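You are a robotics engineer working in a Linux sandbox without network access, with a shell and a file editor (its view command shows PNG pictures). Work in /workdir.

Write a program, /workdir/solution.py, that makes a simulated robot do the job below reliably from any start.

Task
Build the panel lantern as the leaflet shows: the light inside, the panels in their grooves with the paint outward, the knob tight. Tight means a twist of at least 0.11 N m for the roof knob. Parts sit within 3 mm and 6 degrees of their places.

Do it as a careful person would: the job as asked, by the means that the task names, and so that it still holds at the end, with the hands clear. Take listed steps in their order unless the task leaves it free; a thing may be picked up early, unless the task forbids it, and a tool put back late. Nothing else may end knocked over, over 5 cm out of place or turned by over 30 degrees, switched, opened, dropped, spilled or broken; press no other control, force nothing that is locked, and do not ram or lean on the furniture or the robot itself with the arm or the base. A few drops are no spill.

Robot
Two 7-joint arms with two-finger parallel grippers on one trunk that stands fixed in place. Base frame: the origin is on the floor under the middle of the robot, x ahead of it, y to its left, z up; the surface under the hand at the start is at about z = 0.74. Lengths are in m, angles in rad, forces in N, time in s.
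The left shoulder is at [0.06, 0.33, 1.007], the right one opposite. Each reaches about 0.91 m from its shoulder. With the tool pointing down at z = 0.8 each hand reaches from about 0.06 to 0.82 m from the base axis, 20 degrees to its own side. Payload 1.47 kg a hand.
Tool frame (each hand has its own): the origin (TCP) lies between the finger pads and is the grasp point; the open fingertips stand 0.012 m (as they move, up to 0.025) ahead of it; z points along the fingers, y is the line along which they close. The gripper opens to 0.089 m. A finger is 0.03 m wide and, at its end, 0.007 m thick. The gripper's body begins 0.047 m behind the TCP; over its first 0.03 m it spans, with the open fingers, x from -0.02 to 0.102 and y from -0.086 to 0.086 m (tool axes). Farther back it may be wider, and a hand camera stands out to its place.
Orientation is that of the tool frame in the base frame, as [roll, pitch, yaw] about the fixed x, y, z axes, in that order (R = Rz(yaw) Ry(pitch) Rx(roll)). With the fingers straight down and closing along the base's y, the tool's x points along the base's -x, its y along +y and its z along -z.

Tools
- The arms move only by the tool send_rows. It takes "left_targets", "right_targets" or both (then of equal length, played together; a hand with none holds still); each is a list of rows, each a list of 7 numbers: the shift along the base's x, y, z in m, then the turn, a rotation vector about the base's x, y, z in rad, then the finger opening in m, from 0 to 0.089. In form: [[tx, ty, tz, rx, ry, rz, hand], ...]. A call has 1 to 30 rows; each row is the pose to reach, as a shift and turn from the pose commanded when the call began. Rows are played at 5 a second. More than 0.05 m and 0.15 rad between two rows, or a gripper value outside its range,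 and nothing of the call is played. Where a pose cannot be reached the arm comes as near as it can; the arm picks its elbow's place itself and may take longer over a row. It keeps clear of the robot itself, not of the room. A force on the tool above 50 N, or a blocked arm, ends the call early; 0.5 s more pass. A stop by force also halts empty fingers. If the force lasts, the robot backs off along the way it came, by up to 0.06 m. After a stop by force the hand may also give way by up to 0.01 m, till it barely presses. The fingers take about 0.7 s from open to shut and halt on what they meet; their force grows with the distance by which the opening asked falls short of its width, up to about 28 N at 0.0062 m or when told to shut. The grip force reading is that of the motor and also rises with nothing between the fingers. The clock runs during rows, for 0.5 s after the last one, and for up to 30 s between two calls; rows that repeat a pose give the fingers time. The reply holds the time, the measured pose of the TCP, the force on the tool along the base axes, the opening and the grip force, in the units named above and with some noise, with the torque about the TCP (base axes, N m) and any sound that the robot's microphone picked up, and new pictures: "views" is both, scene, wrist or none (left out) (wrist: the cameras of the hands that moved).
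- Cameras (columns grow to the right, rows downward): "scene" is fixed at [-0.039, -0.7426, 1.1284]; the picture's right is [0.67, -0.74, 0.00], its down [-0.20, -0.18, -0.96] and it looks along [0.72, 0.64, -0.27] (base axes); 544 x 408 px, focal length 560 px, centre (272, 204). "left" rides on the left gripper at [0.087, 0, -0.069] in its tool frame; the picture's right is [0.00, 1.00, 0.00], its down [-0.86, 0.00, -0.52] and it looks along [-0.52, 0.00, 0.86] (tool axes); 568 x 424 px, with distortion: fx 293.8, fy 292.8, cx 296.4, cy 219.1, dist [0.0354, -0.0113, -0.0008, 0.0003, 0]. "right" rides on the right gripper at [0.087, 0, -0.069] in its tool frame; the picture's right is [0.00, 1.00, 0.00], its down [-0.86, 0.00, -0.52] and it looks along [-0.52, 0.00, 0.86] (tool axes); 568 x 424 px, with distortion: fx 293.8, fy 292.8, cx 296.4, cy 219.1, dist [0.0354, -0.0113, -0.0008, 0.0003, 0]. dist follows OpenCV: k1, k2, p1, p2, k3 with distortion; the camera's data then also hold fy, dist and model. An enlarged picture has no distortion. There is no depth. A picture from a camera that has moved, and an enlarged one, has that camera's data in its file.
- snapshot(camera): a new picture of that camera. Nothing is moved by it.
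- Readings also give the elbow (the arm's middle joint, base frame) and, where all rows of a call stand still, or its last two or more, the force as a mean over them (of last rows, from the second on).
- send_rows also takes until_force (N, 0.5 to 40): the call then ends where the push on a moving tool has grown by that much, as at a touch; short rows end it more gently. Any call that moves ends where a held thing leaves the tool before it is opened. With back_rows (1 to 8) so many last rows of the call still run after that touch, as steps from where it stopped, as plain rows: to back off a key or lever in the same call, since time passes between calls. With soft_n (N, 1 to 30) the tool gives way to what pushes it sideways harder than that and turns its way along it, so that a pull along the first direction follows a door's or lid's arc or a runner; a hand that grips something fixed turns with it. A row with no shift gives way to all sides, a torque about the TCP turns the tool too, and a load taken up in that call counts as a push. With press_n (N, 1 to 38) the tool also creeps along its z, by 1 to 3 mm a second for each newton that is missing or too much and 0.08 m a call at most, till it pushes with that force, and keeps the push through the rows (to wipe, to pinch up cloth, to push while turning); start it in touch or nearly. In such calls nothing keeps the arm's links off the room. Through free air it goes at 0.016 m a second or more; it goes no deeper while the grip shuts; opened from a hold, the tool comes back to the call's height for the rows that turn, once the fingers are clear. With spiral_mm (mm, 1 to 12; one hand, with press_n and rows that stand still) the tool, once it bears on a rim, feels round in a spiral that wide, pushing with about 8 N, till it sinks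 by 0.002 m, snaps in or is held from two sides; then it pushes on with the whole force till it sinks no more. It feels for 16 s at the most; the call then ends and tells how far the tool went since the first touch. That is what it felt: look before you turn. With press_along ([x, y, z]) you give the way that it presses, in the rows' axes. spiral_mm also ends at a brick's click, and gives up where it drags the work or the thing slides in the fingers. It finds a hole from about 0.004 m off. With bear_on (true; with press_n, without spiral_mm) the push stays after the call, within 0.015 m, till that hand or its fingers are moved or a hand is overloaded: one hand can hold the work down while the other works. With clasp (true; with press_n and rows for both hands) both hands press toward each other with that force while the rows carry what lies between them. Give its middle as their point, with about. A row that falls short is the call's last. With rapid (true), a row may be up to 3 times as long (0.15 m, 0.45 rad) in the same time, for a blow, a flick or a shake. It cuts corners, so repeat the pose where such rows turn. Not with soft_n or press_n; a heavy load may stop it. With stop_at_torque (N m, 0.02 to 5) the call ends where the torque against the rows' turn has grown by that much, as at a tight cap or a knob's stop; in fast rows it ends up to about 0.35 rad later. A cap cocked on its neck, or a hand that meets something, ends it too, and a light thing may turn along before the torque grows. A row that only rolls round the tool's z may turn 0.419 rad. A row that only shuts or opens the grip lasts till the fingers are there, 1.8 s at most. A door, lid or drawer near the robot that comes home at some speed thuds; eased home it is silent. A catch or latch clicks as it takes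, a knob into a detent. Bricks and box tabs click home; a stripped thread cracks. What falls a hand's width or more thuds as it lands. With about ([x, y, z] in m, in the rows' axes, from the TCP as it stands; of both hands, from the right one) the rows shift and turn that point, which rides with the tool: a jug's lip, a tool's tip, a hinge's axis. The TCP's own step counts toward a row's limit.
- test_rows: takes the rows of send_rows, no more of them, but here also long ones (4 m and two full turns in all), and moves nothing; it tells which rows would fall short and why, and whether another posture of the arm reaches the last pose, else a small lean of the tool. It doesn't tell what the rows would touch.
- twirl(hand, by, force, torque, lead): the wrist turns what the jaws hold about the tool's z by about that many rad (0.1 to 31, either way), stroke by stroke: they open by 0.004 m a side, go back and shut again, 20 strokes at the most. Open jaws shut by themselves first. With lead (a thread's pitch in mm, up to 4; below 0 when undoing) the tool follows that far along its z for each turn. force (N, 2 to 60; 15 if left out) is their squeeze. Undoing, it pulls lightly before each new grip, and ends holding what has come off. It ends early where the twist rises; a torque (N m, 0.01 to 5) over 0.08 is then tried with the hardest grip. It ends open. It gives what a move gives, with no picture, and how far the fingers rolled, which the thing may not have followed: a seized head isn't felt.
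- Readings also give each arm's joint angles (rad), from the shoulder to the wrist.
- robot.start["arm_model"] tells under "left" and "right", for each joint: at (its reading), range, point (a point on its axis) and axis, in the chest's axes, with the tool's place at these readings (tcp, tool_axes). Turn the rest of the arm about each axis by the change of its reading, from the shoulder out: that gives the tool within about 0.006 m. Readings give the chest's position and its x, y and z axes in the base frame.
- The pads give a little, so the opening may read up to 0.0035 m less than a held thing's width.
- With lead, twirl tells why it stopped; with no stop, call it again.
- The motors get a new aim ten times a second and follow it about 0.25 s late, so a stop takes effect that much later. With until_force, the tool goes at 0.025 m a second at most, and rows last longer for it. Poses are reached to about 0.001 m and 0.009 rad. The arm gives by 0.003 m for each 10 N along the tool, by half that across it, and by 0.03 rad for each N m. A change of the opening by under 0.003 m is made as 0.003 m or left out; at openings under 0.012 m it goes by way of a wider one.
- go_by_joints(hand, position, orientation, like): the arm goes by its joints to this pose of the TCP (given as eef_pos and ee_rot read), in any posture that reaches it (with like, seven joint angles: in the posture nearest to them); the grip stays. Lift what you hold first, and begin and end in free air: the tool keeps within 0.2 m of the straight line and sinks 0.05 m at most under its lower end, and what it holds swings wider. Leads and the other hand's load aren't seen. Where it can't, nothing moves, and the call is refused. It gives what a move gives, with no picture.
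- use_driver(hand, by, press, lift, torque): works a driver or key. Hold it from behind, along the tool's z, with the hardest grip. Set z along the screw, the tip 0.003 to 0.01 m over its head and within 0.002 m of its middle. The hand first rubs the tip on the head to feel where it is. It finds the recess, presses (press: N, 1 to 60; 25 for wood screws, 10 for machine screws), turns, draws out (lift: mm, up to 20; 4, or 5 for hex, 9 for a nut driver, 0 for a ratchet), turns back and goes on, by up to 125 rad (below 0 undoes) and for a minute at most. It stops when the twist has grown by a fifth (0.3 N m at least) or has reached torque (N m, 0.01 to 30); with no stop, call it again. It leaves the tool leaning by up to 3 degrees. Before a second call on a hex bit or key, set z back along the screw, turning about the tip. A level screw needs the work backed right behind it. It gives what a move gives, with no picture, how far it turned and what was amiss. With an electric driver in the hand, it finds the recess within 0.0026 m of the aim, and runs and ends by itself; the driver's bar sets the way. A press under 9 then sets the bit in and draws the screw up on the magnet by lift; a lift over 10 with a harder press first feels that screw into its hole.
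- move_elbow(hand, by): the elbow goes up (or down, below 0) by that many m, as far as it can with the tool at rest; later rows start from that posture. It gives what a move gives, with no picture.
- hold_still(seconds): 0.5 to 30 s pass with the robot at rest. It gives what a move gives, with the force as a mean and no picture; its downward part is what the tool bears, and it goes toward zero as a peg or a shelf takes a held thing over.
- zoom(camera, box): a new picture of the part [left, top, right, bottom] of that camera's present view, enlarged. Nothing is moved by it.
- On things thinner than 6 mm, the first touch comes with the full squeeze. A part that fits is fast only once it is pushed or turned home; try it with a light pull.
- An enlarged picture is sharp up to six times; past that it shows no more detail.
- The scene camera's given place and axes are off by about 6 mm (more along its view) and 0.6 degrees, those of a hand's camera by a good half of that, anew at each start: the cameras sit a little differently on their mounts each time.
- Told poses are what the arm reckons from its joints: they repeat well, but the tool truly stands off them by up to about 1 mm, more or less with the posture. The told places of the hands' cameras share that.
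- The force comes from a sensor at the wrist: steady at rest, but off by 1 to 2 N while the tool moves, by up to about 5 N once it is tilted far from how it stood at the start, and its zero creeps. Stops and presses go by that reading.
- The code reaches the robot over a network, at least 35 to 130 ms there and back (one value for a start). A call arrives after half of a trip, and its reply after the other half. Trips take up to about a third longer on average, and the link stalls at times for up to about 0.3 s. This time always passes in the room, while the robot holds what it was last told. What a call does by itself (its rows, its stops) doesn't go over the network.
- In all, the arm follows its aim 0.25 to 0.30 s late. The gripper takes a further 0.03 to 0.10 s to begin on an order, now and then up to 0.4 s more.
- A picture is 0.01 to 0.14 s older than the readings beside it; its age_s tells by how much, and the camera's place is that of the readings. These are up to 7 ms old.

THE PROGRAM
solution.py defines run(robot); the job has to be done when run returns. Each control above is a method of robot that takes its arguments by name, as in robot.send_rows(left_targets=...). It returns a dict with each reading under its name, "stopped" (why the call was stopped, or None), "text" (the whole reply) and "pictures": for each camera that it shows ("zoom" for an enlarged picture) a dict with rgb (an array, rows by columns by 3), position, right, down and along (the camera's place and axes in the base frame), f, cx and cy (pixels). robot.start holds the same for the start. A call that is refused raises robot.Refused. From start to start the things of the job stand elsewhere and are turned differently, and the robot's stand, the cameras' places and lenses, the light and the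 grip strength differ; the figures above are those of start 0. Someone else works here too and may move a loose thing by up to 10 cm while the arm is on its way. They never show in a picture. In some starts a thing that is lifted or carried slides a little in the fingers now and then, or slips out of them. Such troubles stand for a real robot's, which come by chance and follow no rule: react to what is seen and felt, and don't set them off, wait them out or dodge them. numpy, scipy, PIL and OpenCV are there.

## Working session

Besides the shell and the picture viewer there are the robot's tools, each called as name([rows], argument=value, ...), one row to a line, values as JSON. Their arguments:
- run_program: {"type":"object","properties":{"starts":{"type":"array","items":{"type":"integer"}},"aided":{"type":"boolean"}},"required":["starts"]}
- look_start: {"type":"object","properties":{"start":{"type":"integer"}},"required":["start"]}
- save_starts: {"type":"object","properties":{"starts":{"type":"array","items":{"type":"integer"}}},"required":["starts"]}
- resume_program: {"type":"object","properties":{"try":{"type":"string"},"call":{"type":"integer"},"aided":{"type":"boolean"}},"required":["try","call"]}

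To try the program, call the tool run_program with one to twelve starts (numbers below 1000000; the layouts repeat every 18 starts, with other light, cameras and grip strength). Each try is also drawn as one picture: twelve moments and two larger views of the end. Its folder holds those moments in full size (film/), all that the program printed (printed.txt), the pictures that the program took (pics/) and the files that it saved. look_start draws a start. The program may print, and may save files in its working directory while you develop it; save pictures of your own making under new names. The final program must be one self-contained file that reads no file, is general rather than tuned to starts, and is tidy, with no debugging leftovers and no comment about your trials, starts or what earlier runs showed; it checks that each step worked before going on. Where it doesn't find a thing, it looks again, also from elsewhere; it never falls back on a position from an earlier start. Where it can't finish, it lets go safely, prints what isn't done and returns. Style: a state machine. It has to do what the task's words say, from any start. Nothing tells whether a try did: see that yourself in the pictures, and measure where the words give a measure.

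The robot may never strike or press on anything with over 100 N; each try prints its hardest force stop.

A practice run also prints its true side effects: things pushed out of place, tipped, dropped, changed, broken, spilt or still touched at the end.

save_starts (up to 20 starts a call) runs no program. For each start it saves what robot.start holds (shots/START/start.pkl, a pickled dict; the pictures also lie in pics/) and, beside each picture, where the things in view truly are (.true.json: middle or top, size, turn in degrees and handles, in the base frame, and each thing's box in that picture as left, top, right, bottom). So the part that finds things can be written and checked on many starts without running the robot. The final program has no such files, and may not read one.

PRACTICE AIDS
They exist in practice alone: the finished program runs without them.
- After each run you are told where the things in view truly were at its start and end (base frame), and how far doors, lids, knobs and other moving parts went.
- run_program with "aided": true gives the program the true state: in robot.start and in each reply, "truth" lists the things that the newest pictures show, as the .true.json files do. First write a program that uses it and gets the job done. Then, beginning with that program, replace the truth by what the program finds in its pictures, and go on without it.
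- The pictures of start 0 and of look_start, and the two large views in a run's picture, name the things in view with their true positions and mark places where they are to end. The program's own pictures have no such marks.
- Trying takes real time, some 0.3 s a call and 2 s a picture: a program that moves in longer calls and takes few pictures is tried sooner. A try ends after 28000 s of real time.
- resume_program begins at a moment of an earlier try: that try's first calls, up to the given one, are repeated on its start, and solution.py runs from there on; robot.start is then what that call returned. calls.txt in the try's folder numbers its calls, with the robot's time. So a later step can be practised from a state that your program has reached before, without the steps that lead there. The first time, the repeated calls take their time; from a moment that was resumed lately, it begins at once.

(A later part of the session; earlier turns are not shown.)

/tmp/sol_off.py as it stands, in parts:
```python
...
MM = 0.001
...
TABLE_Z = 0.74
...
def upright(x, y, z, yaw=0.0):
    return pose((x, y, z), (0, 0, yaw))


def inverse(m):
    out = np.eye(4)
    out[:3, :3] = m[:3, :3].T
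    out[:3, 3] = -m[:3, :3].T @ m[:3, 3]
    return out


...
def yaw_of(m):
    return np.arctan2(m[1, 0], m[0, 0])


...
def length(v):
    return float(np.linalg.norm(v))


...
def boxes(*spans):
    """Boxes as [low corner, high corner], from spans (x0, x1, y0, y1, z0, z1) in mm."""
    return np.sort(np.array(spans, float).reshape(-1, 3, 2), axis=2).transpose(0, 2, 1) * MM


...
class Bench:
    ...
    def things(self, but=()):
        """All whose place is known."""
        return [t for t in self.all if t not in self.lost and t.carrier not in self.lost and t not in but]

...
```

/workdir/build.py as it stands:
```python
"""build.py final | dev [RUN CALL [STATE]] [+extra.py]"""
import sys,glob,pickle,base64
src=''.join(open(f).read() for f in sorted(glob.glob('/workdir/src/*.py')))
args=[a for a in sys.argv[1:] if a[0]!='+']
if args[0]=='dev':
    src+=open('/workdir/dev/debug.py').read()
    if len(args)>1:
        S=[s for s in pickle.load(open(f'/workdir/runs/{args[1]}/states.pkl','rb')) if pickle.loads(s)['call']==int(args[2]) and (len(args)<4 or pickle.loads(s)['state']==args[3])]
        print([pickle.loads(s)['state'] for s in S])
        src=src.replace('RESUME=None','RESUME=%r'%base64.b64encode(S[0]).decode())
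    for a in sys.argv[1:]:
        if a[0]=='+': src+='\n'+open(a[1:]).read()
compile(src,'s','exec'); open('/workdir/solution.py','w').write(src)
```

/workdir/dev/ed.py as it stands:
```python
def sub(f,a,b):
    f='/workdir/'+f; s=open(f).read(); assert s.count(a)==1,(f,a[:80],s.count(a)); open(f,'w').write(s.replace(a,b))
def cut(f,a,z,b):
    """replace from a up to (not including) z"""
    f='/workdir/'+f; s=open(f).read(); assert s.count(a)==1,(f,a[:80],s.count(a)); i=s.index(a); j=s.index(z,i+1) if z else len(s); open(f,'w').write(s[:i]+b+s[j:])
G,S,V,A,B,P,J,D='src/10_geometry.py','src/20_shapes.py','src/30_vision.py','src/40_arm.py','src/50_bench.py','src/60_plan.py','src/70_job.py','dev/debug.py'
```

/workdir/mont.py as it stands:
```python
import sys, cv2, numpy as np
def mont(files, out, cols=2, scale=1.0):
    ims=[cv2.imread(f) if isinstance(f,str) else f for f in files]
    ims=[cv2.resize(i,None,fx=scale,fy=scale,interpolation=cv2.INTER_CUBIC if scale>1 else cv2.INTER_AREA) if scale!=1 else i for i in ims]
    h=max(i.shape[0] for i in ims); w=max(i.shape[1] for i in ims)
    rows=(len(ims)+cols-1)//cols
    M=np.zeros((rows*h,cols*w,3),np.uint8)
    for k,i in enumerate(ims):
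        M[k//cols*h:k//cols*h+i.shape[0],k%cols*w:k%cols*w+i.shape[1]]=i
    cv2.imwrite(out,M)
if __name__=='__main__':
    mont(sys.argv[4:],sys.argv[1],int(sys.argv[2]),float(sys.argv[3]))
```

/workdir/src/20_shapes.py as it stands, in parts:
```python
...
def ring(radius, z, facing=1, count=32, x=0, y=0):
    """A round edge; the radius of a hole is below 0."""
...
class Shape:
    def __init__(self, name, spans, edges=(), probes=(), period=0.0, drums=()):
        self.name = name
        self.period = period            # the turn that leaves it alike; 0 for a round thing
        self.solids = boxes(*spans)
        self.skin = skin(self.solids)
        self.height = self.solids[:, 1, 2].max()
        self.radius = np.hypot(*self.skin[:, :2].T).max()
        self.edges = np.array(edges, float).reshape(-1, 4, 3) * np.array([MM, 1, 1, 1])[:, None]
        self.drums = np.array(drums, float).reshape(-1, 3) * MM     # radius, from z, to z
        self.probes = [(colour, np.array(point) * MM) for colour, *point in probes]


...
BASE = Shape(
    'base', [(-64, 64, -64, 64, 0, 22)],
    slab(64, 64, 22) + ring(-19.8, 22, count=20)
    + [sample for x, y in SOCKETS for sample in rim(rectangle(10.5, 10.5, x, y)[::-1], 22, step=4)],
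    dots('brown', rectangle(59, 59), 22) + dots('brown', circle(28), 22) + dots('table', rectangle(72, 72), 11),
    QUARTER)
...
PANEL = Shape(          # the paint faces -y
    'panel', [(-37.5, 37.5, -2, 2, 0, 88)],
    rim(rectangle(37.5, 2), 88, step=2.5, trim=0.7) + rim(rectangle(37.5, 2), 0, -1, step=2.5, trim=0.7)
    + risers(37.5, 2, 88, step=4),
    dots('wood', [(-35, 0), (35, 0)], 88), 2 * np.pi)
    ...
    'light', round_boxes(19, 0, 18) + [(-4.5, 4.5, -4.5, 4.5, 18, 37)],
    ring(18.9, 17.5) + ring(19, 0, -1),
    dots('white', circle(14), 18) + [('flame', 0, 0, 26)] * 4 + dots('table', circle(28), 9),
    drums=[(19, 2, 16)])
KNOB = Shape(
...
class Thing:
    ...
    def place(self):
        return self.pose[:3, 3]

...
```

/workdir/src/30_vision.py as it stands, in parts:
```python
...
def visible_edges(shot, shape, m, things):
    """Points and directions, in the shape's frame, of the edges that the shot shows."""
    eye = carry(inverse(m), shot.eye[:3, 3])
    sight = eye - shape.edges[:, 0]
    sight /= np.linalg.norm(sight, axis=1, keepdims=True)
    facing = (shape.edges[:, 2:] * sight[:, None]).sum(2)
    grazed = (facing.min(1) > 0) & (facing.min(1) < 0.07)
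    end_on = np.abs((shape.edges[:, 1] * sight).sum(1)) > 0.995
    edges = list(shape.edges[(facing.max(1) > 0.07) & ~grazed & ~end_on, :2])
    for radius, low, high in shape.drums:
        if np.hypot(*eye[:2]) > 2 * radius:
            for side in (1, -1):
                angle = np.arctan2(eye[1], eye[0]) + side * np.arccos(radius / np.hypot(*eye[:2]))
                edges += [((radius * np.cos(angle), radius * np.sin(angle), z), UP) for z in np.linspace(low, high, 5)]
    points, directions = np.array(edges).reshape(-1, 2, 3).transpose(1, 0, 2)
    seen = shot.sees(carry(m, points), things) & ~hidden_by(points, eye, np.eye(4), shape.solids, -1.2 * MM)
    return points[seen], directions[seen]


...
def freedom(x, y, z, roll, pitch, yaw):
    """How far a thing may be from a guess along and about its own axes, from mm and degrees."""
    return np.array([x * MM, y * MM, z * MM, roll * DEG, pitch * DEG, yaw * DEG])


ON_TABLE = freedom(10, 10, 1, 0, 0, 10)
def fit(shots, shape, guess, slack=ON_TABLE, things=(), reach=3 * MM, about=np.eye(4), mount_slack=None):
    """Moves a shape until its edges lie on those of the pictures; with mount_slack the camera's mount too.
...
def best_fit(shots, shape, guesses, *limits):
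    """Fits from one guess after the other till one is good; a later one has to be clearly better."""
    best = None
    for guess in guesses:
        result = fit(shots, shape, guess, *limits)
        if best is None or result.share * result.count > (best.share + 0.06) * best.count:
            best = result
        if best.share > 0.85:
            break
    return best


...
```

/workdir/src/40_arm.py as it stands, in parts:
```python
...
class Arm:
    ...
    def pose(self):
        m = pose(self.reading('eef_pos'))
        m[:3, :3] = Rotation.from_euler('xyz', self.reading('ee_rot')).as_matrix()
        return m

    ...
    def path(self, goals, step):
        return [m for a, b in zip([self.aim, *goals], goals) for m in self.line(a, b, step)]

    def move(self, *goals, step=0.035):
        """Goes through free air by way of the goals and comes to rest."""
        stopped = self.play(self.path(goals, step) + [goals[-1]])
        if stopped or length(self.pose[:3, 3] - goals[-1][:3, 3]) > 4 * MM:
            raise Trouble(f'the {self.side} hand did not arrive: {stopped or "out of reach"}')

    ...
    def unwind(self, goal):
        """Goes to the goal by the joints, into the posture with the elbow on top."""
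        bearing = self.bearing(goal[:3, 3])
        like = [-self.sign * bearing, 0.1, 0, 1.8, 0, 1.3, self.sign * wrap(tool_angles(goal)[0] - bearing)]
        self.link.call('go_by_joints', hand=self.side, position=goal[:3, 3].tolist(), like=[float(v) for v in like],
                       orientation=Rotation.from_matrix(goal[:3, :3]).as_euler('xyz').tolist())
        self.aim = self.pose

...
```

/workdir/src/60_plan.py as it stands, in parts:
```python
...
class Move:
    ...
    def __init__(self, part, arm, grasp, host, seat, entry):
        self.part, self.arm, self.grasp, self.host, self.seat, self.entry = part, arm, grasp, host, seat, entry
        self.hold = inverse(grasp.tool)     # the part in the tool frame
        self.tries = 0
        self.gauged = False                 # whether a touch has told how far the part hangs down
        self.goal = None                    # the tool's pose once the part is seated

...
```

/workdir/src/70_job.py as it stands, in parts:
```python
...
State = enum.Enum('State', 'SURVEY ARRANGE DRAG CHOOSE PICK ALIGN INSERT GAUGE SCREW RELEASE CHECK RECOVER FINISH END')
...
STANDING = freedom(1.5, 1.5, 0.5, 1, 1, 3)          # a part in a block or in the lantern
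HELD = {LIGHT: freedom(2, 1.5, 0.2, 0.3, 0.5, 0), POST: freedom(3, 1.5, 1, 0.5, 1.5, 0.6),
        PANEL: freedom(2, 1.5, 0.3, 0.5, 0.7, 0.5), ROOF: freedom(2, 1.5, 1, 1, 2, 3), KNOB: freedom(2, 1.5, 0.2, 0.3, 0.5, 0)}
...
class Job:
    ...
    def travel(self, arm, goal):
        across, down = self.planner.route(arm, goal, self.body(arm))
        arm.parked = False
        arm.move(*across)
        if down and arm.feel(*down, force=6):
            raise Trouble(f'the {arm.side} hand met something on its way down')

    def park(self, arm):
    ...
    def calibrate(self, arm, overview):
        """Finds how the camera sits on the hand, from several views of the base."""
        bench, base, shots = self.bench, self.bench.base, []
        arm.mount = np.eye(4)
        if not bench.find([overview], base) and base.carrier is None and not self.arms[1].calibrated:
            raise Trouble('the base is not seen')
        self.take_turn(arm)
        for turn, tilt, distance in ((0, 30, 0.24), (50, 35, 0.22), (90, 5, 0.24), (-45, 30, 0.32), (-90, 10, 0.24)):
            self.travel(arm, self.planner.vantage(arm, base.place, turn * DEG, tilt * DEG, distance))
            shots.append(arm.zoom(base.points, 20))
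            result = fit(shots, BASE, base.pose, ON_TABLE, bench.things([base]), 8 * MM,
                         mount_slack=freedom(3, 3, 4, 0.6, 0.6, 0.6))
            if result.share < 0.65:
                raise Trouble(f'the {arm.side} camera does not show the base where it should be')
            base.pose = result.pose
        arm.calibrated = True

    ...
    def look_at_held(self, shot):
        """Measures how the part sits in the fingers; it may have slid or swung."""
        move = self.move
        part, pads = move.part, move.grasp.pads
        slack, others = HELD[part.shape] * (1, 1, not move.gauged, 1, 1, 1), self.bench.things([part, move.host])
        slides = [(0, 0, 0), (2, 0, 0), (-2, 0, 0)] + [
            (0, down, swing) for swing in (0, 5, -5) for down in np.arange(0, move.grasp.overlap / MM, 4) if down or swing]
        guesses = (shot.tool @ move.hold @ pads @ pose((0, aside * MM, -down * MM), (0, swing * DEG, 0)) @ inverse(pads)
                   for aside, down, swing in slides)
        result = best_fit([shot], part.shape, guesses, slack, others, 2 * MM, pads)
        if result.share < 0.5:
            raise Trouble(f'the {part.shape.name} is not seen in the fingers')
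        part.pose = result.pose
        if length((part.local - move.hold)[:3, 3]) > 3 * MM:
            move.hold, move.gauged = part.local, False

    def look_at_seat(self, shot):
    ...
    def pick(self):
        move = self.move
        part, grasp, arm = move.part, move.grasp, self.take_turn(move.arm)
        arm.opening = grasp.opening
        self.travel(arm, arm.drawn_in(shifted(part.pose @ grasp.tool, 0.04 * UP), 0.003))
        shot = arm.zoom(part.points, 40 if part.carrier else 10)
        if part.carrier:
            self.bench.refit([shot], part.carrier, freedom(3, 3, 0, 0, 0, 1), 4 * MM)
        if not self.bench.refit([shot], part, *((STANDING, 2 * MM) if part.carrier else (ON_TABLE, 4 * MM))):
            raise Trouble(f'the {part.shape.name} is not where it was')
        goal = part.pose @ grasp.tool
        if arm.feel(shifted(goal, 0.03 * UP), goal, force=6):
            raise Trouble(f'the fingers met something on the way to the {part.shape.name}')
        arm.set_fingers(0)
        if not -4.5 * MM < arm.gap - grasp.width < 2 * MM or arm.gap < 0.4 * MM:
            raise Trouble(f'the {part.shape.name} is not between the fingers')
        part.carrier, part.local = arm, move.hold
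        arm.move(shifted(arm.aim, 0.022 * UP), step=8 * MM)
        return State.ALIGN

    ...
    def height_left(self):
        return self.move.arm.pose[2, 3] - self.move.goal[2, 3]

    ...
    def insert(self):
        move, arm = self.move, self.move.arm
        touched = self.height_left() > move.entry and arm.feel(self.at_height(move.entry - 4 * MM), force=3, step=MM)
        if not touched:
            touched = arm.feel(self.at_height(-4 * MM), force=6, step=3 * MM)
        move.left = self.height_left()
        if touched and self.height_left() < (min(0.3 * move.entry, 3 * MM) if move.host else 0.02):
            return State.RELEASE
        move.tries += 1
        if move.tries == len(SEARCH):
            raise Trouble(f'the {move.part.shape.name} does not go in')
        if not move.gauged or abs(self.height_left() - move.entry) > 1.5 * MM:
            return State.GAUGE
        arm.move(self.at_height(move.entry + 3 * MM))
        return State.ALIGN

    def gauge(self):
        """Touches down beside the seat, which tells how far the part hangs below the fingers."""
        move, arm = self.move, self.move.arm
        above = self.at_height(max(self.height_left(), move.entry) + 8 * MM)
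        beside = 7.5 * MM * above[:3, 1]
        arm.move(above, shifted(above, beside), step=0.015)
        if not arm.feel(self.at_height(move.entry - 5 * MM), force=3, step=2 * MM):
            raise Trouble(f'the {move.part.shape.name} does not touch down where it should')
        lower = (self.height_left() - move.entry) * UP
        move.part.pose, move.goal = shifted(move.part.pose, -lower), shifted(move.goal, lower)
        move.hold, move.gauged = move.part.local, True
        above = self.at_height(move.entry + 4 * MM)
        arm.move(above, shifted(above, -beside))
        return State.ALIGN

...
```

```bash
cd /workdir && tail -13 runs/014_start3/log.txt | head -9| cut -c1-175; echo; tail -14 runs/014_start14/log.txt | head -10| cut -c1-175; echo; grep "RESULT" runs/014_start1[14]/log.txt | cut -c14-120; awk '/PICK post 3/{p=1} p' runs/014_start11/log.txt | grep -v "fit \(roof\|light\|knob\|panel\|post block\)" | cut -c1-165 | head -60
```

```text
 29   59.1    send l 7  at 722.6 276.4 902.7 h/t/r -0.1 -0.0 -0.0 F [ 0.1 -0.2  0. ] Tz 0.0 gap 62.0 q3 -0.7 q5 0.6 q6 1.3/1.3 q7 -0.2/0.1 
 30   63.8    send l 20 until_f=6 at 723.4 276.5 811.3 h/t/r -0.1 0.1 -0.1 F [0.  0.1 0. ] Tz 0.0 gap 62.0 q3 -0.7 q5 0.6 q6 1.1/1.0 q7 -0.2/0.1 
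 31   63.8     fit light [31] share 0.91 n 53 d (-1.56 0.11 0.00 | 0.00 0.00 0.00) at 721.0 276.8 740.0  T 2.0 0.2 -0.5 y0 t0
 32   66.4    send l 9 until_f=6 at 721.1 276.8 771.8 h/t/r -0.1 0.1 -0.1 F [0.2 0.1 0.1] Tz 0.01 gap 62.0 q3 -0.7 q5 0.7 q6 1.1/1.0 q7 -0.2/0.1 
 33   68.2    send l 1  at 721.1 276.7 771.8 h/t/r -0.1 0.1 -0.1 F [ 0.  -0.1  0. ] Tz 0.01 gap 37.2 q3 -0.7 q5 0.7 q6 1.1/1.0 q7 -0.2/0.1 
 34   69.6    send l 4  at 720.8 276.4 793.6 h/t/r -0.1 0.1 -0.1 F [ 0.1  0.  -0.4] Tz 0.0 gap 37.2 q3 -0.7 q5 0.6 q6 1.1/1.0 q7 -0.2/0.1 
 34   69.6 ALIGN the light left light try 0
 35   71.1    send l 16  at 720.6 277.5 890.5 h/t/r -0.0 0.2 -0.1 F [ 0.   0.3 -0.1] Tz 0.0 gap 0.0 q3 -0.7 q5 0.6 q6 1.3/1.2 q7 -0.2/0.1 STOP row 5 (left hand): the held thin
 35   71.1 TROUBLE the left hand did not arrive: stopped in row 5 (left hand): the held thing left the tool; the commanded pose is now the measured one

152  228.3    send r 6 until_f=6 at 678.8 -139.6 881.0 h/t/r -97.4 20.2 0.2 F [-0.3  0.3 -0.1] Tz -0.01 gap 40.3 q3 -1.1 q5 0.6 q6 1.6/1.5 q7 1.8/-2.0 
153  228.3     fit post block [153] share 0.98 n 49 d (-0.44 -0.01 0.00 | 0.00 0.00 0.04) at 653.2 -109.8 737.4  T -1.2 -0.2 2.6 y-1 t0
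153  228.3     fit post [153] share 0.99 n 90 d (0.04 -0.00 -0.05 | -0.19 -0.23 0.57) at 679.0 -143.4 745.5  T -1.2 0.5 2.5 y-1 t0
154  230.7    send r 8 until_f=6 at 678.9 -140.7 840.7 h/t/r -97.0 20.0 -0.3 F [-0.2  0.2  0. ] Tz -0.01 gap 40.3 q3 -1.1 q5 0.7 q6 1.5/1.4 q7 1.8/-2.0 
155  231.7    send r 1  at 679.0 -140.7 841.0 h/t/r -97.0 20.0 -0.2 F [0.1 0.1 0.6] Tz -0.02 gap 20.1 q3 -1.1 q5 0.7 q6 1.5/1.4 q7 1.8/-2.0 
156  233.1    send r 4  at 679.0 -140.7 863.2 h/t/r -97.0 20.0 -0.2 F [-0.5 -0.2 -0.6] Tz -0.01 gap 20.1 q3 -1.2 q5 0.7 q6 1.5/1.4 q7 1.8/-2.0 
156  233.1 ALIGN post 3 right post try 0
157  239.0    send r 26  at 484.7 -68.3 978.5 h/t/r 62.2 20.2 0.0 F [ 0.1 -0.2  0.3] Tz 0.01 gap 20.1 q3 -2.1 q5 0.5 q6 0.8/0.7 q7 -1.0/0.6 
158  240.5    send r 4  at 458.4 -58.5 978.0 h/t/r 83.7 20.1 0.2 F [ 0.4 -0.5  0.3] Tz 0.02 gap 0.0 q3 -2.2 q5 0.6 q6 0.9/0.8 q7 -1.3/0.9 STOP row 4 (right hand): the held thi
158  240.5 TROUBLE the right hand did not arrive: stopped in row 4 (right hand): the held thing left the tool; the commanded pose is now the measured one

t11/log.txt: 55   99.5 RESULT light try 0 RELEASE off x -0.06..0.13 y 0.00..0.19 left 0.4
t11/log.txt: 79  138.2 RESULT post try 0 RELEASE off x 0.13..0.21 y 0.22..0.30 left 1.0
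t11/log.txt:111  180.8 RESULT post try 0 RELEASE off x 0.05..0.12 y 0.01..0.08 left 0.3
t11/log.txt:146  234.7 RESULT post try 1 GAUGE off x 0.22..0.25 y -0.30..-0.27 left -5.0
t11/log.txt:170  277.6 RESULT post try 2 GAUGE off x -0.02..0.00 y -0.21..-0.19 left -4.0
t14/log.txt: 43   86.7 RESULT light try 1 GAUGE off x -0.41..-0.29 y -0.30..-0.17 left 2.4
t14/log.txt: 51   95.2 RESULT light try 2 ALIGN off x 0.03..0.25 y 0.12..0.33 left 4.8
t14/log.txt: 56   99.8 RESULT light try 3 ALIGN off x 0.65..0.76 y 0.03..0.14 left 5.7
t14/log.txt: 62  105.7 RESULT light try 4 ALIGN off x -0.18..-0.08 y -0.62..-0.52 left 4.6
t14/log.txt: 71  114.1 RESULT light try 5 ALIGN off x -0.29..-0.21 y 0.58..0.66 left 5.4
t14/log.txt: 76  118.5 RESULT light try 6 ALIGN off x 0.45..0.54 y -0.27..-0.18 left 5.3
t14/log.txt: 81  123.1 RESULT light try 7 ALIGN off x 0.33..0.54 y 0.82..1.03 left 5.6
t14/log.txt: 89  131.6 RESULT light try 7 RELEASE off x -0.76..-0.65 y -1.00..-0.89 left 0.0
t14/log.txt:112  165.7 RESULT post try 0 RELEASE off x 0.17..0.18 y -0.16..-0.16 left 0.9
t14/log.txt:141  209.6 RESULT post try 0 RELEASE off x -0.12..-0.07 y 0.07..0.12 left 0.9
119  189.3 PICK post 3 right post try 0
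120  192.9    send r 14  at 718.8 -225.4 909.1 h/t/r -87.3 20.4 0.3 F [-0.1  0.1 -0.3] Tz 0.02 gap 39.6 q3 -1.2 q5 0.6 q6 1.5/1.4 q7 1.5/-1.7 
121  194.7    send r 6 until_f=6 at 718.7 -225.7 883.2 h/t/r -87.2 20.4 0.3 F [-0.2  0.1 -0.2] Tz 0.02 gap 39.6 q3 -1.2 q5 0.6 q6 1.4/1.3 q7 1.5/-1.7 
122  194.7     fit post [122] share 0.98 n 90 d (0.05 -0.13 -0.10 | -0.33 -0.09 -0.01) at 718.7 -228.0 747.4  T 0.2 0.2 0.6 y-0 t0
123  197.2    send r 9 until_f=6 at 718.4 -225.4 843.0 h/t/r -87.8 19.9 0.1 F [ 0.   0.  -0.2] Tz 0.01 gap 39.6 q3 -1.2 q5 0.7 q6 1.4/1.2 q7 1.5/-1.8 
124  198.4    send r 1  at 718.9 -226.2 843.3 h/t/r -87.8 19.9 0.1 F [0.  0.1 0. ] Tz 0.01 gap 20.0 q3 -1.2 q5 0.7 q6 1.4/1.2 q7 1.5/-1.8 
125  199.8    send r 4  at 718.4 -225.6 865.2 h/t/r -87.8 19.9 0.1 F [-0.2  0.1 -0.6] Tz 0.0 gap 20.0 q3 -1.2 q5 0.7 q6 1.4/1.3 q7 1.5/-1.8 
125  199.8 ALIGN post 3 right post try 0
126  205.7    send r 26  at 548.1 -75.9 978.5 h/t/r 72.9 20.4 0.2 F [ 0.1  0.4 -0.5] Tz 0.0 gap 20.0 q3 -0.9 q5 0.5 q6 0.9/0.8 q7 -1.2/0.8 
127  207.2    send r 5  at 517.2 -49.3 978.1 h/t/r 101.8 20.2 0.1 F [ 0.1  0.4 -0.3] Tz 0.01 gap 20.0 q3 -0.8 q5 0.6 q6 1.1/1.0 q7 -1.7/1.3 
128  207.2     fit post [128] share 0.97 n 70 d (-0.02 -1.90 0.01 | -0.28 -0.28 0.04) at 516.8 -48.0 882.2  T 0.4 1.0 0.8 y-1 t0
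128  207.2     fit base [128] share 0.95 n 63 d (-0.83 -0.11 -0.34 | 0.00 0.00 0.04) at 549.4 4.8 739.8  T 0.6 1.2 0.2 y-1 t0
129  212.9    send r 25 until_f=4 at 516.6 -48.3 862.3 h/t/r 101.8 20.2 0.6 F [-0.1  0.3 -0.2] Tz 0.0 gap 20.0 q3 -0.7 q5 0.8 q6 1.0/0.8 q7 -1.9/1.3 
130  212.9     fit post [130] share 0.81 n 70 d (0.03 1.23 0.69 | 1.32 -0.31 0.10) at 514.8 -44.2 767.1  T 0.6 -0.4 -0.1 y-1 t1
130  212.9     fit post [130] share 0.81 n 69 d (1.98 1.24 0.72 | 1.31 -0.30 0.06) at 514.8 -44.2 767.1  T 0.7 -0.4 -0.1 y-1 t1
130  212.9     fit post [130] share 0.86 n 70 d (-1.61 1.31 0.96 | 1.25 -0.51 0.16) at 515.1 -44.0 767.3  T 0.5 -0.6 -0.3 y-1 t1
130  212.9     fit post [130] share 0.62 n 72 d (-0.38 0.00 -0.70 | 0.25 -0.04 0.09) at 514.6 -45.5 761.7  T 0.8 -0.2 5.3 y-1 t1
130  212.9     fit post [130] share 0.68 n 73 d (-0.18 -0.84 -0.46 | 0.05 -0.16 -0.02) at 514.9 -46.2 757.9  T 0.6 0.4 9.1 y-1 t1
130  212.9     fit post [130] share 0.78 n 78 d (-0.05 -1.75 -0.51 | -0.74 -0.28 0.00) at 515.2 -47.1 753.9  T 0.6 0.5 13.1 y-1 t1
130  212.9     fit post [130] share 0.69 n 80 d (-0.05 -2.50 0.11 | -1.12 -0.25 0.02) at 515.3 -47.8 750.5  T 0.6 0.8 16.5 y-1 t1
130  212.9     fit post [130] share 0.56 n 81 d (0.03 -2.14 -0.28 | -0.89 -0.30 -0.04) at 515.3 -47.5 746.1  T 0.6 0.7 20.9 y-1 t1
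130  212.9     fit post [130] share 0.55 n 83 d (-0.07 -2.91 -0.27 | -1.55 -0.20 0.01) at 515.3 -48.2 742.1  T 0.6 0.8 24.9 y-1 t1
130  212.9     fit post [130] share 0.56 n 84 d (0.14 -2.00 -0.62 | -0.84 -0.35 -0.05) at 515.3 -47.3 737.8  T 0.7 0.6 29.2 y-1 t1
130  212.9     fit post [130] share 0.73 n 75 d (-0.09 2.76 0.75 | 0.95 -0.23 0.03) at 515.9 -50.2 767.2  T 0.5 0.3 -0.1 y-1 t1
130  212.9     fit post [130] share 0.69 n 75 d (-0.16 1.69 0.28 | 0.96 -0.10 0.05) at 516.0 -51.3 762.8  T 0.3 1.3 4.3 y-1 t1
130  212.9     fit post [130] share 0.61 n 77 d (-0.39 0.71 0.57 | 0.27 0.04 -0.01) at 516.0 -52.2 759.2  T 0.4 1.6 8.0 y-1 t1
130  212.9     fit post [130] share 0.56 n 79 d (-0.52 -0.30 0.35 | 0.06 0.14 0.04) at 516.0 -53.3 755.1  T 0.3 2.4 12.1 y-1 t1
130  212.9     fit post [130] share 0.74 n 80 d (0.13 1.98 0.06 | 0.30 -0.33 0.08) at 516.1 -50.9 750.6  T 0.6 0.4 16.6 y-1 t1
130  212.9     fit post [130] share 0.78 n 81 d (-0.02 1.06 0.17 | -0.02 -0.20 -0.08) at 516.1 -51.8 746.8  T 0.5 1.0 20.4 y-1 t1
130  212.9     fit post [130] share 0.72 n 83 d (-0.32 0.19 0.59 | 0.27 -0.01 -0.04) at 516.0 -52.7 743.3  T 0.4 2.1 23.9 y-1 t1
130  212.9     fit post [130] share 0.70 n 84 d (-0.49 -0.80 0.20 | -0.04 0.07 -0.06) at 516.0 -53.7 739.0  T 0.4 2.8 28.2 y-1 t1
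130  212.9     fit post [130] share 0.40 n 70 d (-0.17 -2.21 0.78 | -1.38 -0.19 0.08) at 513.8 -40.1 767.3  T 1.1 -2.2 -0.2 y-1 t1
130  212.9     fit post [130] share 0.43 n 70 d (0.23 -3.76 -0.18 | -1.01 -0.41 0.16) at 514.4 -41.5 762.2  T 0.6 -0.4 4.9 y-1 t1
130  212.9     fit post [130] share 0.41 n 73 d (-1.03 -2.93 -0.39 | -1.35 0.34 -0.02) at 513.0 -40.9 758.1  T 1.4 -1.5 9.0 y-1 t1
130  212.9     fit post [130] share 0.39 n 75 d (0.25 -3.31 -0.00 | -1.32 -0.40 -0.00) at 514.2 -41.1 754.4  T 0.8 -1.2 12.7 y-1 t1
130  212.9     fit post [130] share 0.32 n 73 d (0.13 -1.12 -0.17 | 0.08 -0.38 0.07) at 513.6 -38.9 750.5  T 1.1 -1.9 16.8 y-1 t1
130  212.9     fit post [130] share 0.34 n 77 d (0.28 -1.92 -0.75 | -0.67 -0.39 -0.03) at 513.9 -39.6 745.8  T 1.0 -2.0 21.4 y-1 t1
130  212.9     fit post [130] share 0.28 n 78 d (0.03 0.04 -0.12 | -0.12 -0.20 -0.01) at 513.2 -37.8 742.6  T 1.4 -3.3 24.6 y-1 t1
130  212.9     fit post [130] share 0.32 n 79 d (0.19 -0.67 -0.08 | -0.46 -0.33 -0.09) at 513.5 -38.5 738.6  T 1.3 -2.9 28.6 y-1 t1
130  212.9     fit base [130] share 0.97 n 36 d (-0.04 0.61 0.21 | 0.00 0.00 -0.01) at 549.2 5.3 740.0  T 0.8 0.7 -0.0 y-1 t0
131  215.2    send r 3  at 517.7 -51.9 880.1 h/t/r 102.0 25.2 0.5 F [ 0.1  0.3 -0.5] Tz 0.02 gap 20.0 q3 -0.7 q5 0.8 q6 1.0/0.8 q7 -1.9/1.4 
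132  216.3    send r 3  at 517.7 -51.7 879.9 h/t/r 102.0 25.2 0.5 F [ 0.1  0.3 -0.2] Tz 0.02 gap 20.0 q3 -0.7 q5 0.8 q6 1.0/0.8 q7 -1.9/1.4 
133  217.5    send r 3  at 519.3 -52.7 880.3 h/t/r 102.0 25.2 0.5 F [ 0.   0.3 -0.2] Tz 0.01 gap 20.0 q3 -0.7 q5 0.8 q6 1.0/0.8 q7 -1.9/1.4 
134  218.8    send r 3  at 518.9 -51.1 880.4 h/t/r 102.4 24.7 0.6 F [0.  0.4 0. ] Tz 0.01 gap 20.0 q3 -0.7 q5 0.8 q6 1.0/0.8 q7 -1.9/1.4 
135  220.0    send r 3  at 517.9 -52.2 880.0 h/t/r 101.8 25.2 0.5 F [ 0.1  0.3 -0.3] Tz 0.01 gap 20.0 q3 -0.8 q5 0.8 q6 1.0/0.8 q7 -1.9/1.4 
136  221.2    send r 3  at 518.3 -50.6 881.0 h/t/r 101.8 24.7 0.6 F [ 0.   0.4 -0.3] Tz 0.01 gap 20.0 q3 -0.8 q5 0.8 q6 1.0/0.8 q7 -1.9/1.4 
137  222.4    send r 3  at 517.8 -52.7 880.4 h/t/r 102.4 25.2 0.5 F [ 0.2  0.4 -0.2] Tz 0.02 gap 20.0 q3 -0.8 q5 0.8 q6 1.0/0.8 q7 -1.9/1.4 
138  223.5    send r 3  at 518.5 -51.3 880.5 h/t/r 102.4 25.2 0.5 F [ 0.2  0.2 -0.3] Tz 0.02 gap 20.0 q3 -0.8 q5 0.8 q6 1.0/0.8 q7 -1.9/1.4 
139  224.7    send r 3  at 518.1 -52.3 880.8 h/t/r 101.9 25.2 0.1 F [ 0.2  0.3 -0.2] Tz 0.03 gap 20.0 q3 -0.8 q5 0.8 q6 1.0/0.8 q7 -1.9/1.4 
140  225.9    send r 3  at 518.1 -52.3 880.4 h/t/r 101.8 25.2 0.5 F [ 0.2  0.3 -0.4] Tz 0.02 gap 20.0 q3 -0.8 q5 0.8 q6 1.0/0.8 q7 -1.9/1.4 
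141  227.1    send r 3  at 518.1 -52.4 880.4 h/t/r 102.0 25.2 0.5 F [ 0.2  0.2 -0.4] Tz 0.02 gap 20.0 q3 -0.8 q5 0.8 q6 1.0/0.8 q7 -1.9/1.4 
142  228.2    send r 3  at 518.6 -51.1 880.4 h/t/r 102.0 25.2 0.5 F [ 0.1  0.3 -0.3] Tz 0.01 gap 20.0 q3 -0.8 q5 0.8 q6 1.0/0.8 q7 -1.9/1.4 
143  229.4    send r 3  at 518.5 -51.2 880.7 h/t/r 102.0 24.7 0.6 F [ 0.   0.3 -0.1] Tz 0.01 gap 20.0 q3 -0.8 q5 0.8 q6 1.0/0.8 q7 -1.9/1.4 
144  229.4     fit post [144] share 0.73 n 82 d (0.23 0.03 -0.13 | 0.02 -0.04 -0.03) at 516.4 -45.7 765.1  T 0.3 -0.7 20.9 y-1 t5
144  229.4     fit post [144] share 0.69 n 81 d (2.24 0.05 -0.09 | 0.02 -0.07 -0.07) at 516.4 -45.7 765.2  T 0.4 -0.6 20.8 y-1 t5
144  229.4     fit post [144] share 0.72 n 82 d (-1.74 0.04 -0.12 | 0.01 -0.02 0.02) at 516.4 -45.7 765.1  T 0.3 -0.7 20.9 y-1 t5
144  229.4     fit post [144] share 0.72 n 82 d (0.29 -0.47 0.38 | -0.16 -0.09 -0.11) at 516.6 -46.2 761.6  T 0.3 -0.3 24.4 y-1 t5
144  229.4     fit post [144] share 0.65 n 84 d (0.29 0.28 0.10 | 0.37 -0.07 0.09) at 516.4 -45.5 757.4  T 0.3 -0.5 28.6 y-1 t5
144  229.4     fit post [144] share 0.69 n 86 d (0.29 -0.30 0.06 | -0.86 -0.06 0.07) at 516.5 -46.1 753.3  T 0.5 -1.1 32.7 y-1 t5
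144  229.4     fit post [144] share 0.67 n 86 d (0.12 -0.73 0.61 | -0.32 0.04 0.07) at 516.4 -46.6 749.9  T 0.3 -0.1 36.1 y-1 t5
```

```bash
cd /workdir && awk '/PICK the light/{p=1} /ARRANGE post 1/{p=0} p' runs/014_start14/log.txt | grep -v "send r [23]  at\|send l [23]  at" | sed 's/q3.*q7[^S]*//; s/h\/t\/r//' | cut -c1-125 | head -36; python3 mont.py pics/a.png 2 0.6 $(ls runs/014_start14/ov_0[3-5]*.jpg | sed -n '4p;5p') runs/014_start11/ov_128.jpg runs/014_start14/film/11*.png 2>&1 | tail -1; ls runs/014_start14/film
```

```text
 29   60.0 PICK the light right light try 0
 30   62.2    send r 7  at 683.8 -13.3 902.8  29.9 -0.1 -0.2 F [ 0.2 -0.5  0.1] Tz 0.0 gap 62.0 
 31   66.9    send r 20 until_f=6 at 691.0 -8.7 811.1  30.0 -0.1 -0.1 F [ 0.2 -0.2 -0.2] Tz 0.0 gap 62.0 
 32   66.9     fit light [32] share 1.00 n 50 d (-0.85 0.26 0.00 | 0.00 0.00 0.00) at 690.4 -8.6 740.0  T -0.4 -0.4 -0.5 y-0 
 33   69.2    send r 8 until_f=6 at 690.6 -8.8 771.3  29.9 -0.1 -0.1 F [ 0.4 -0.7  0.1] Tz 0.0 gap 62.0 
 34   70.8    send r 1  at 690.6 -8.9 771.5  29.9 -0.1 -0.1 F [ 0.4 -0.7  0.1] Tz 0.0 gap 37.3 
 35   72.2    send r 4  at 690.5 -9.1 793.2  29.9 -0.1 -0.1 F [ 0.3 -0.1 -0.2] Tz 0.0 gap 37.3 
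 35   72.2 ALIGN the light right light try 0
 36   75.0    send r 11  at 507.7 -19.0 914.1  23.3 -0.1 -0.2 F [ 0.4 -0.2  0.1] Tz 0.0 gap 37.3 
 37   75.0     fit light [37] share 0.77 n 35 d (-0.11 0.19 0.04 | -0.05 0.16 0.00) at 507.6 -18.9 882.8  T -0.7 -0.2 -0.3 y0
 37   75.0     fit light [37] share 0.56 n 39 d (0.22 -0.47 -0.02 | 0.03 -0.13 0.00) at 507.1 -17.8 882.8  T -0.0 -1.3 -0.3 y
 37   75.0     fit light [37] share 0.76 n 41 d (-0.95 -0.34 0.02 | -0.02 -0.00 0.00) at 507.5 -21.2 882.8  T -0.5 2.1 -0.3 y
 37   75.0     fit light [37] share 0.57 n 37 d (-0.30 0.33 0.03 | -0.03 -0.01 -0.00) at 507.4 -18.8 878.8  T -0.4 -0.3 3.7 y
 37   75.0     fit light [37] share 0.51 n 41 d (0.28 0.70 -0.02 | -0.02 0.00 -0.00) at 508.0 -18.5 874.8  T -1.1 -0.6 7.7 y0
 37   75.0     fit light [37] share 0.83 n 36 d (0.18 0.51 -0.06 | 0.08 -0.15 0.00) at 506.9 -19.1 882.7  T -1.3 -0.6 -0.2 y-
 37   75.0     fit light [37] share 0.71 n 38 d (0.09 0.50 -0.00 | 0.06 -0.16 -0.00) at 506.8 -19.1 878.8  T -1.2 -0.6 3.8 y-
 37   75.0     fit light [37] share 0.61 n 41 d (-0.85 -0.19 0.03 | -0.03 0.04 -0.00) at 505.8 -19.7 874.9  T -0.3 -0.0 7.6 y
 37   75.0     fit light [37] share 0.97 n 35 d (-0.33 -0.06 0.06 | 0.01 0.00 0.00) at 508.4 -18.7 882.9  T 0.1 0.3 -0.3 y0 t
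 37   75.0     fit base [37] share 0.96 n 116 d (-0.12 -0.02 1.59 | 0.00 0.00 0.03) at 508.1 -18.3 737.9  T -0.1 0.3 2.1 y-0 
 38   81.3    send r 26 until_f=4 at 510.1 -18.2 796.2  23.2 -5.1 0.1 F [ 0.8 -0.1  0. ] Tz -0.01 gap 37.3 
 39   81.3     fit light [39] share 0.94 n 35 d (0.25 0.13 0.02 | 0.08 -0.02 -0.00) at 507.8 -19.1 765.0  T -1.3 -0.4 -0.4 y0
 39   81.3     fit base [39] share 0.99 n 74 d (-0.19 -0.33 -0.09 | 0.00 0.00 -0.02) at 507.8 -18.6 737.9  T 0.2 0.6 2.1 y-0 
 42   84.0     fit light [42] share 0.94 n 35 d (0.04 0.63 0.04 | -0.06 0.18 0.00) at 507.8 -18.3 763.0  T -0.9 -0.8 -0.5 y-0
 42   84.0     fit base [42] share 1.00 n 70 d (0.28 0.49 0.11 | 0.00 0.00 -0.06) at 508.2 -18.1 738.0  T -0.2 0.1 2.0 y-0 t0
 42   84.0 INSERT the light right light try 0
 43   86.7    send r 8 until_f=3 at 507.8 -18.5 787.6  23.2 -0.2 -0.4 F [0.2 0.1 1. ] Tz 0.0 gap 37.3 STOP row 8 (right hand)
 43   86.7 RESULT light try 1 GAUGE off x -0.41..-0.29 y -0.30..-0.17 left 2.4
 43   86.7 GAUGE the light right light try 1
 45   89.5    send r 7 until_f=3 at 510.6 -25.9 793.6  23.2 -0.2 -0.4 F [ 0.3 -0.4  0.4] Tz 0.0 gap 37.3 STOP row 5 (right ha
 46   90.7 ALIGN the light right light try 1
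 47   90.7     fit light [47] share 0.95 n 37 d (-1.34 -0.93 0.00 | 0.12 -0.16 0.00) at 506.1 -19.4 763.9  T 0.9 0.3 1.6 y-0 
 47   90.7     fit base [47] share 1.00 n 73 d (-0.20 -0.05 0.00 | 0.00 0.00 -0.00) at 508.0 -18.1 738.0  T 0.0 0.1 2.0 y-0 t
 49   92.2     fit light [49] share 0.97 n 36 d (-1.14 -1.09 0.00 | 0.07 -0.21 0.00) at 508.2 -18.3 762.7  T 0.7 0.4 1.8 y0 t
 49   92.2     fit base [49] share 1.00 n 69 d (0.11 -0.33 0.00 | 0.00 0.00 -0.01) at 508.1 -18.5 738.0  T -0.1 0.5 2.0 y-0 t
 49   92.2 INSERT the light right light try 1
 50   94.2    send r 7 until_f=3 at 509.5 -17.9 792.4  23.7 -0.2 0.3 F [-0.2 -0.4  0.2] Tz 0.0 gap 37.3 STOP row 6 (right han
00_0s.png
01_25s.png
02_38s.png
03_62s.png
04_81s.png
05_99s.png
06_111s.png
07_132s.png
08_158s.png
09_187s.png
10_208s.png
11_244s.png
```

```bash
cd /workdir && python3 - <<'E'
import cv2,numpy as np
a=cv2.imread('runs/014_start14/ov_049.jpg'); b=cv2.imread('runs/014_start14/ov_042.jpg')
c=cv2.imread('runs/014_start14/film/11_244s.png'); print(c.shape)
import glob; f=sorted(glob.glob('runs/014_start14/ov_08*.jpg')); print(f); d=cv2.imread(f[-1])
cv2.imwrite('pics/a.png',np.hstack([x[300:830,320:800] for x in (b,a,d)]))
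E
```

```text
(400, 640, 3)
['runs/014_start14/ov_082.jpg', 'runs/014_start14/ov_087.jpg']
```

View /workdir/pics/a.png

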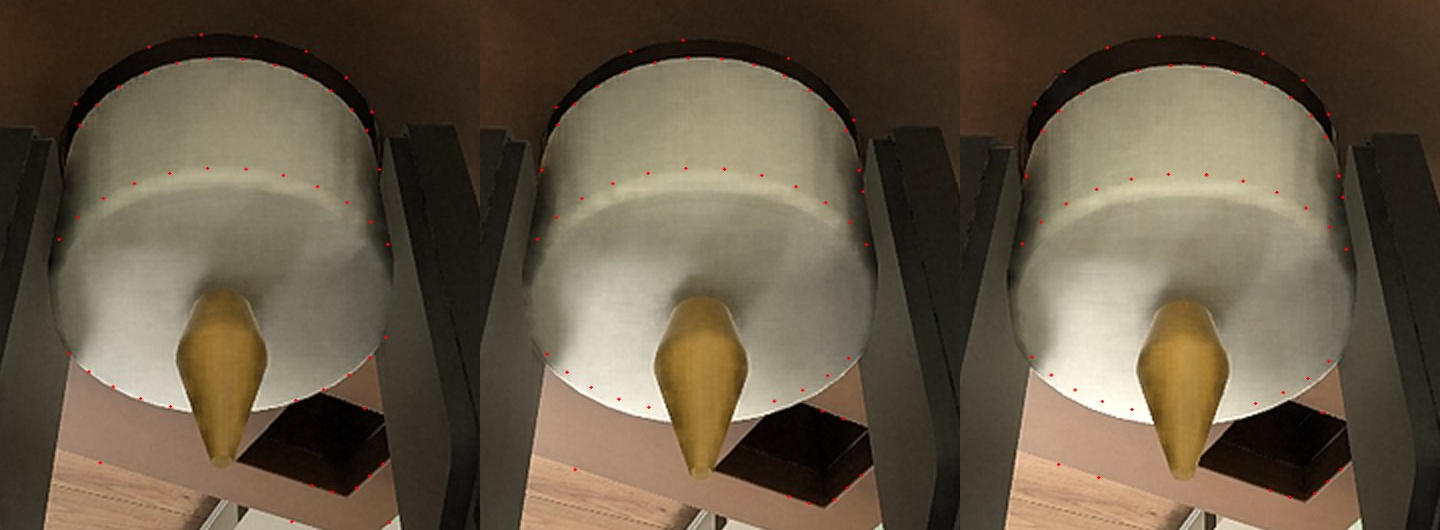

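```bash
cd /workdir && python3 - <<'E'
import sys; sys.path.insert(0,'dev')
from ed import *
sub(S,"ring(18.9, 17.5) + ring(19, 0, -1),","ring(18.45, 17.45, count=48) + ring(18.45, 0.55, -1, count=48),")
sub(S,"period=0.0, drums=()):","period=0.0, drums=(), rounded=False):")
sub(S,"        self.solids = boxes(*spans)\n","        self.rounded = rounded          # its edges show only where they are its outline\n        self.solids = boxes(*spans)\n")
sub(S,"drums=[(19, 2, 16)])","drums=[(19, 2, 16)], rounded=True)")
sub(V,"grazed = (facing.min(1) > 0) & (facing.min(1) < 0.07)","grazed = (facing.min(1) > 0) & (shape.rounded | (facing.min(1) < 0.07))")
sub(V,"""        if best is None or result.share * result.count > (best.share + 0.06) * best.count:
            best = result
        if best.share > 0.85:""","""        if best is None or result.share * min(1, result.count / max(best.count, 1)) > best.share + 0.08:
            best = result
        if best.share > 0.8:""")
sub(J,"result = fit(shots, BASE, base.pose, ON_TABLE, bench.things([base]), 8 * MM,","result = fit(shots, BASE, upright(*base.place[:2], TABLE_Z, yaw_of(base.pose)), freedom(10, 10, 0, 0, 0, 10),\n                         bench.things([base]), 8 * MM,")
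cut(J,"        slides = [(0, 0, 0)","        guesses =","""        slides = ([(0, 0, 0), (2, 0, 0), (-2, 0, 0)] + [(0, 0, swing) for swing in (3, -3, 6, -6, 10, -10)]
                  + [(0, down, 0) for down in np.arange(4, move.grasp.overlap / MM, 4)])
""")
sub(J,"guesses = (shot.tool @ move.hold @ pads","guesses = (part.pose @ pads")
sub(J,"slack, others, 2 * MM, pads)","slack, others, (2 if part.shape is PANEL else 3.5) * MM, pads)")
sub(J,"""        part.pose = result.pose
        if length((part.local - move.hold)[:3, 3]) > 3 * MM:
            move.hold, move.gauged = part.local, False
""","""        move.gauged &= length(result.pose[:3, 3] - part.place) < 2 * MM
        part.pose = result.pose
""")
sub(J,"        move.hold, move.gauged = move.part.local, True\n","        move.gauged = True\n")
sub(J,"part.carrier, part.local = arm, move.hold","part.carrier, part.local = arm, inverse(grasp.tool)")
sub(P,"        self.hold = inverse(grasp.tool)     # the part in the tool frame\n","")
sub(J,"POST: freedom(3, 1.5, 1, 0.5, 1.5, 0.6)","POST: freedom(3, 1.5, 1, 0.5, 3, 0.6)")
sub(J,"if touched and self.height_left() < (min(0.3 * move.entry, 3 * MM)","if touched and self.height_left() < (min(0.4 * move.entry, 3.5 * MM)")
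sub(J,"""        arm.parked = False
        arm.move(*across)
        if down and""","""        arm.parked = False
        arm.move(*across)
        if arm.wound_up and not down:
            arm.unwind(goal)
        if down and""")
E
cat > dev/x2.py <<'E'
_rec=Job.recover
def _r(self):
    if self.move and self.move.part.carrier is self.move.arm and self.move.arm.gap < 0.0004: self.steps=self.steps; return State.END
    return _rec(self)
Job.recover=_r
E
grep -n " ARRANGE panel\| CHOOSE panel" runs/013_start3/log.txt runs/013_start14/log.txt | head -4; python3 build.py dev 013_start3 165 ARRANGE +dev/x2.py
```

```text
runs/013_start3/log.txt:247:165  245.9 ARRANGE panel 1 
runs/013_start3/log.txt:248:165  245.9 CHOOSE panel 1 
runs/013_start14/log.txt:265:183  270.9 ARRANGE panel 1 
runs/013_start14/log.txt:266:183  270.9 CHOOSE panel 1 
['ARRANGE']
```

resume_program(try="013_start3", call=165, aided=true)

```text
start 3: the program ran to its end; ended at 273 s after 13 calls; force stops 0; side effects: none; picture: runs/015_start3/film.png
truly, at the start (base frame, m): lantern base middle [0.574, -0.025, 0.751], turned 171.0 degrees; battery tea light middle [0.723, 0.277, 0.758], turned 86.0 degrees; grooved post middle [0.633, -0.183, 0.806], turned -90.0 degrees; grooved post middle [0.633, -0.243, 0.806], turned 90.0 degrees; grooved post middle [0.693, -0.183, 0.806], turned 0.0 degrees; grooved post middle [0.693, -0.243, 0.806], turned -180.0 degrees; poured panel middle [0.499, 0.188, 0.792], turned -102.0 degrees; poured panel middle [0.545, 0.178, 0.792], turned -102.0 degrees; poured panel middle [0.587, 0.169, 0.792], turned -102.0 degrees; poured panel middle [0.633, 0.16, 0.792], turned -102.0 degrees; lantern roof middle [0.565, -0.362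, 0.76], turned -14.0 degrees; roof knob middle [0.729, -0.324, 0.754], turned 134.0 degrees; slotted block middle [0.566, 0.174, 0.751], turned -102.0 degrees; post block middle [0.663, -0.213, 0.752], turned -90.0 degrees
truly, at the end (base frame, m): lantern base middle [0.574, -0.025, 0.751], turned 171.0 degrees; battery tea light middle [0.574, -0.026, 0.774], turned 46.0 degrees; grooved post middle [0.538, 0.024, 0.806], turned -99.0 degrees; grooved post middle [0.623, 0.011, 0.806], turned 170.0 degrees; grooved post middle [0.609, -0.075, 0.806], turned 81.0 degrees; grooved post middle [0.524, -0.061, 0.806], turned -9.0 degrees; poured panel middle [0.499, 0.188, 0.792], turned -102.0 degrees; poured panel middle [0.545, 0.178, 0.792], turned -102.0 degrees; poured panel middle [0.587, 0.169, 0.792], turned -102.0 degrees; poured panel middle [0.633, 0.16, 0.792], turned -102.0 degrees; lantern roof middle [0.565, -0.362, 0.76], turned -14.0 degrees; roof knob middle [0.729, -0.324, 0.754], turned 134.0 degrees
PICK: the panel is not where it was
SURVEY: the left hand did not arrive: out of reach
SURVEY: the left hand did not arrive: out of reach
SURVEY: the left hand did not arrive: out of reach
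Not done: panel 1, panel 2, panel 3, panel 4, the roof, the knob
```

```bash
cd /workdir && cut -c1-150 runs/015_start3/log.txt | head -22;  python3 mont.py pics/a.png 2 0.55 $(ls runs/015_start3/ov_*.jpg | tail -2)
```

```text
165  246.0 ARRANGE panel 1 
165  246.0 CHOOSE panel 1 
166  249.3    send r 13  at 378.8 -420.5 1079.3 h/t/r 0.1 30.2 0.5 F [ 1.8 -1.1  0. ] Tz 0.08 gap 34.4 q3 -0.6 q5 -0.6 q6 1.1/1.0 q7 0.2/0.3 
167  251.9    send l 9  at 398.0 215.4 915.6 h/t/r -19.0 29.6 0.3 F [-0.1  0.2  0.2] Tz -0.01 gap 52.0 q3 -0.7 q5 -0.9 q6 0.5/0.3 q7 0.6/-0.0 
168  251.9     fit panel block [168] share 0.92 n 51 d (-2.21 0.51 1.23 | 0.00 0.00 -0.19) at 566.0 172.6 740.0  T 0.0 1.4 0.0 y1 t0
169  251.9     fit panel [169] share 0.72 n 96 d (-0.05 0.69 0.10 | 1.62 0.37 -0.27) at 499.4 187.5 748.1  T -1.7 0.5 -0.1 y-179 t1
169  251.9 PICK panel 1 right panel try 0
170  254.7    send l 9  at 379.7 419.8 1079.6 h/t/r -0.6 29.6 0.0 F [-0.4  0.3  0.1] Tz -0.02 gap 52.0 q3 -0.6 q5 -0.7 q6 1.2/1.0 q7 0.3/-0.3 
171  259.5    send r 20  at 501.3 187.8 907.8 h/t/r 76.9 -0.2 1.8 F [ 0.3 -0.1  0.3] Tz -0.02 gap 22.4 q3 -0.5 q5 0.4 q6 1.4/1.4 q7 -0.6/0.5 
172  261.8    send r 8 until_f=6 at 500.9 187.9 872.5 h/t/r 76.8 -0.2 1.8 F [ 0.3 -0.1  0.4] Tz -0.01 gap 22.4 q3 -0.4 q5 0.4 q6 1.3/1.3 q7 -0.6/0.5 
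173  261.8     fit panel block [173] share 0.98 n 48 d (1.55 0.74 0.00 | 0.00 0.00 0.40) at 565.6 174.2 740.0  T 0.4 -0.2 0.0 y0 t0
173  261.8     fit panel [173] share 0.53 n 96 d (-0.13 -0.71 -0.03 | -0.31 0.02 0.53) at 498.3 189.0 748.1  T -0.8 -1.0 -0.0 y0 t1
173  261.8 TROUBLE the panel is not where it was
173  261.8 RECOVER panel 1 right panel try 0
173  261.8 SURVEY panel 1 
174  263.9    send l 11  at 448.9 265.9 1095.5 h/t/r -0.4 29.4 0.2 F [-0.2  0.2  0.4] Tz -0.02 gap 52.0 q3 -0.4 q5 -0.6 q6 1.0/0.9 q7 0.6/0.2 
174  263.9 TROUBLE the left hand did not arrive: out of reach
174  263.9 RECOVER panel 1 
174  263.9 SURVEY panel 1 
175  264.8    send l 6  at 448.8 266.3 1095.4 h/t/r -0.4 29.4 0.2 F [-0.4  0.3  0.1] Tz -0.02 gap 52.0 q3 -0.4 q5 -0.6 q6 1.0/0.9 q7 0.6/0.2 
175  264.8 TROUBLE the left hand did not arrive: out of reach
175  264.8 RECOVER panel 1 
```

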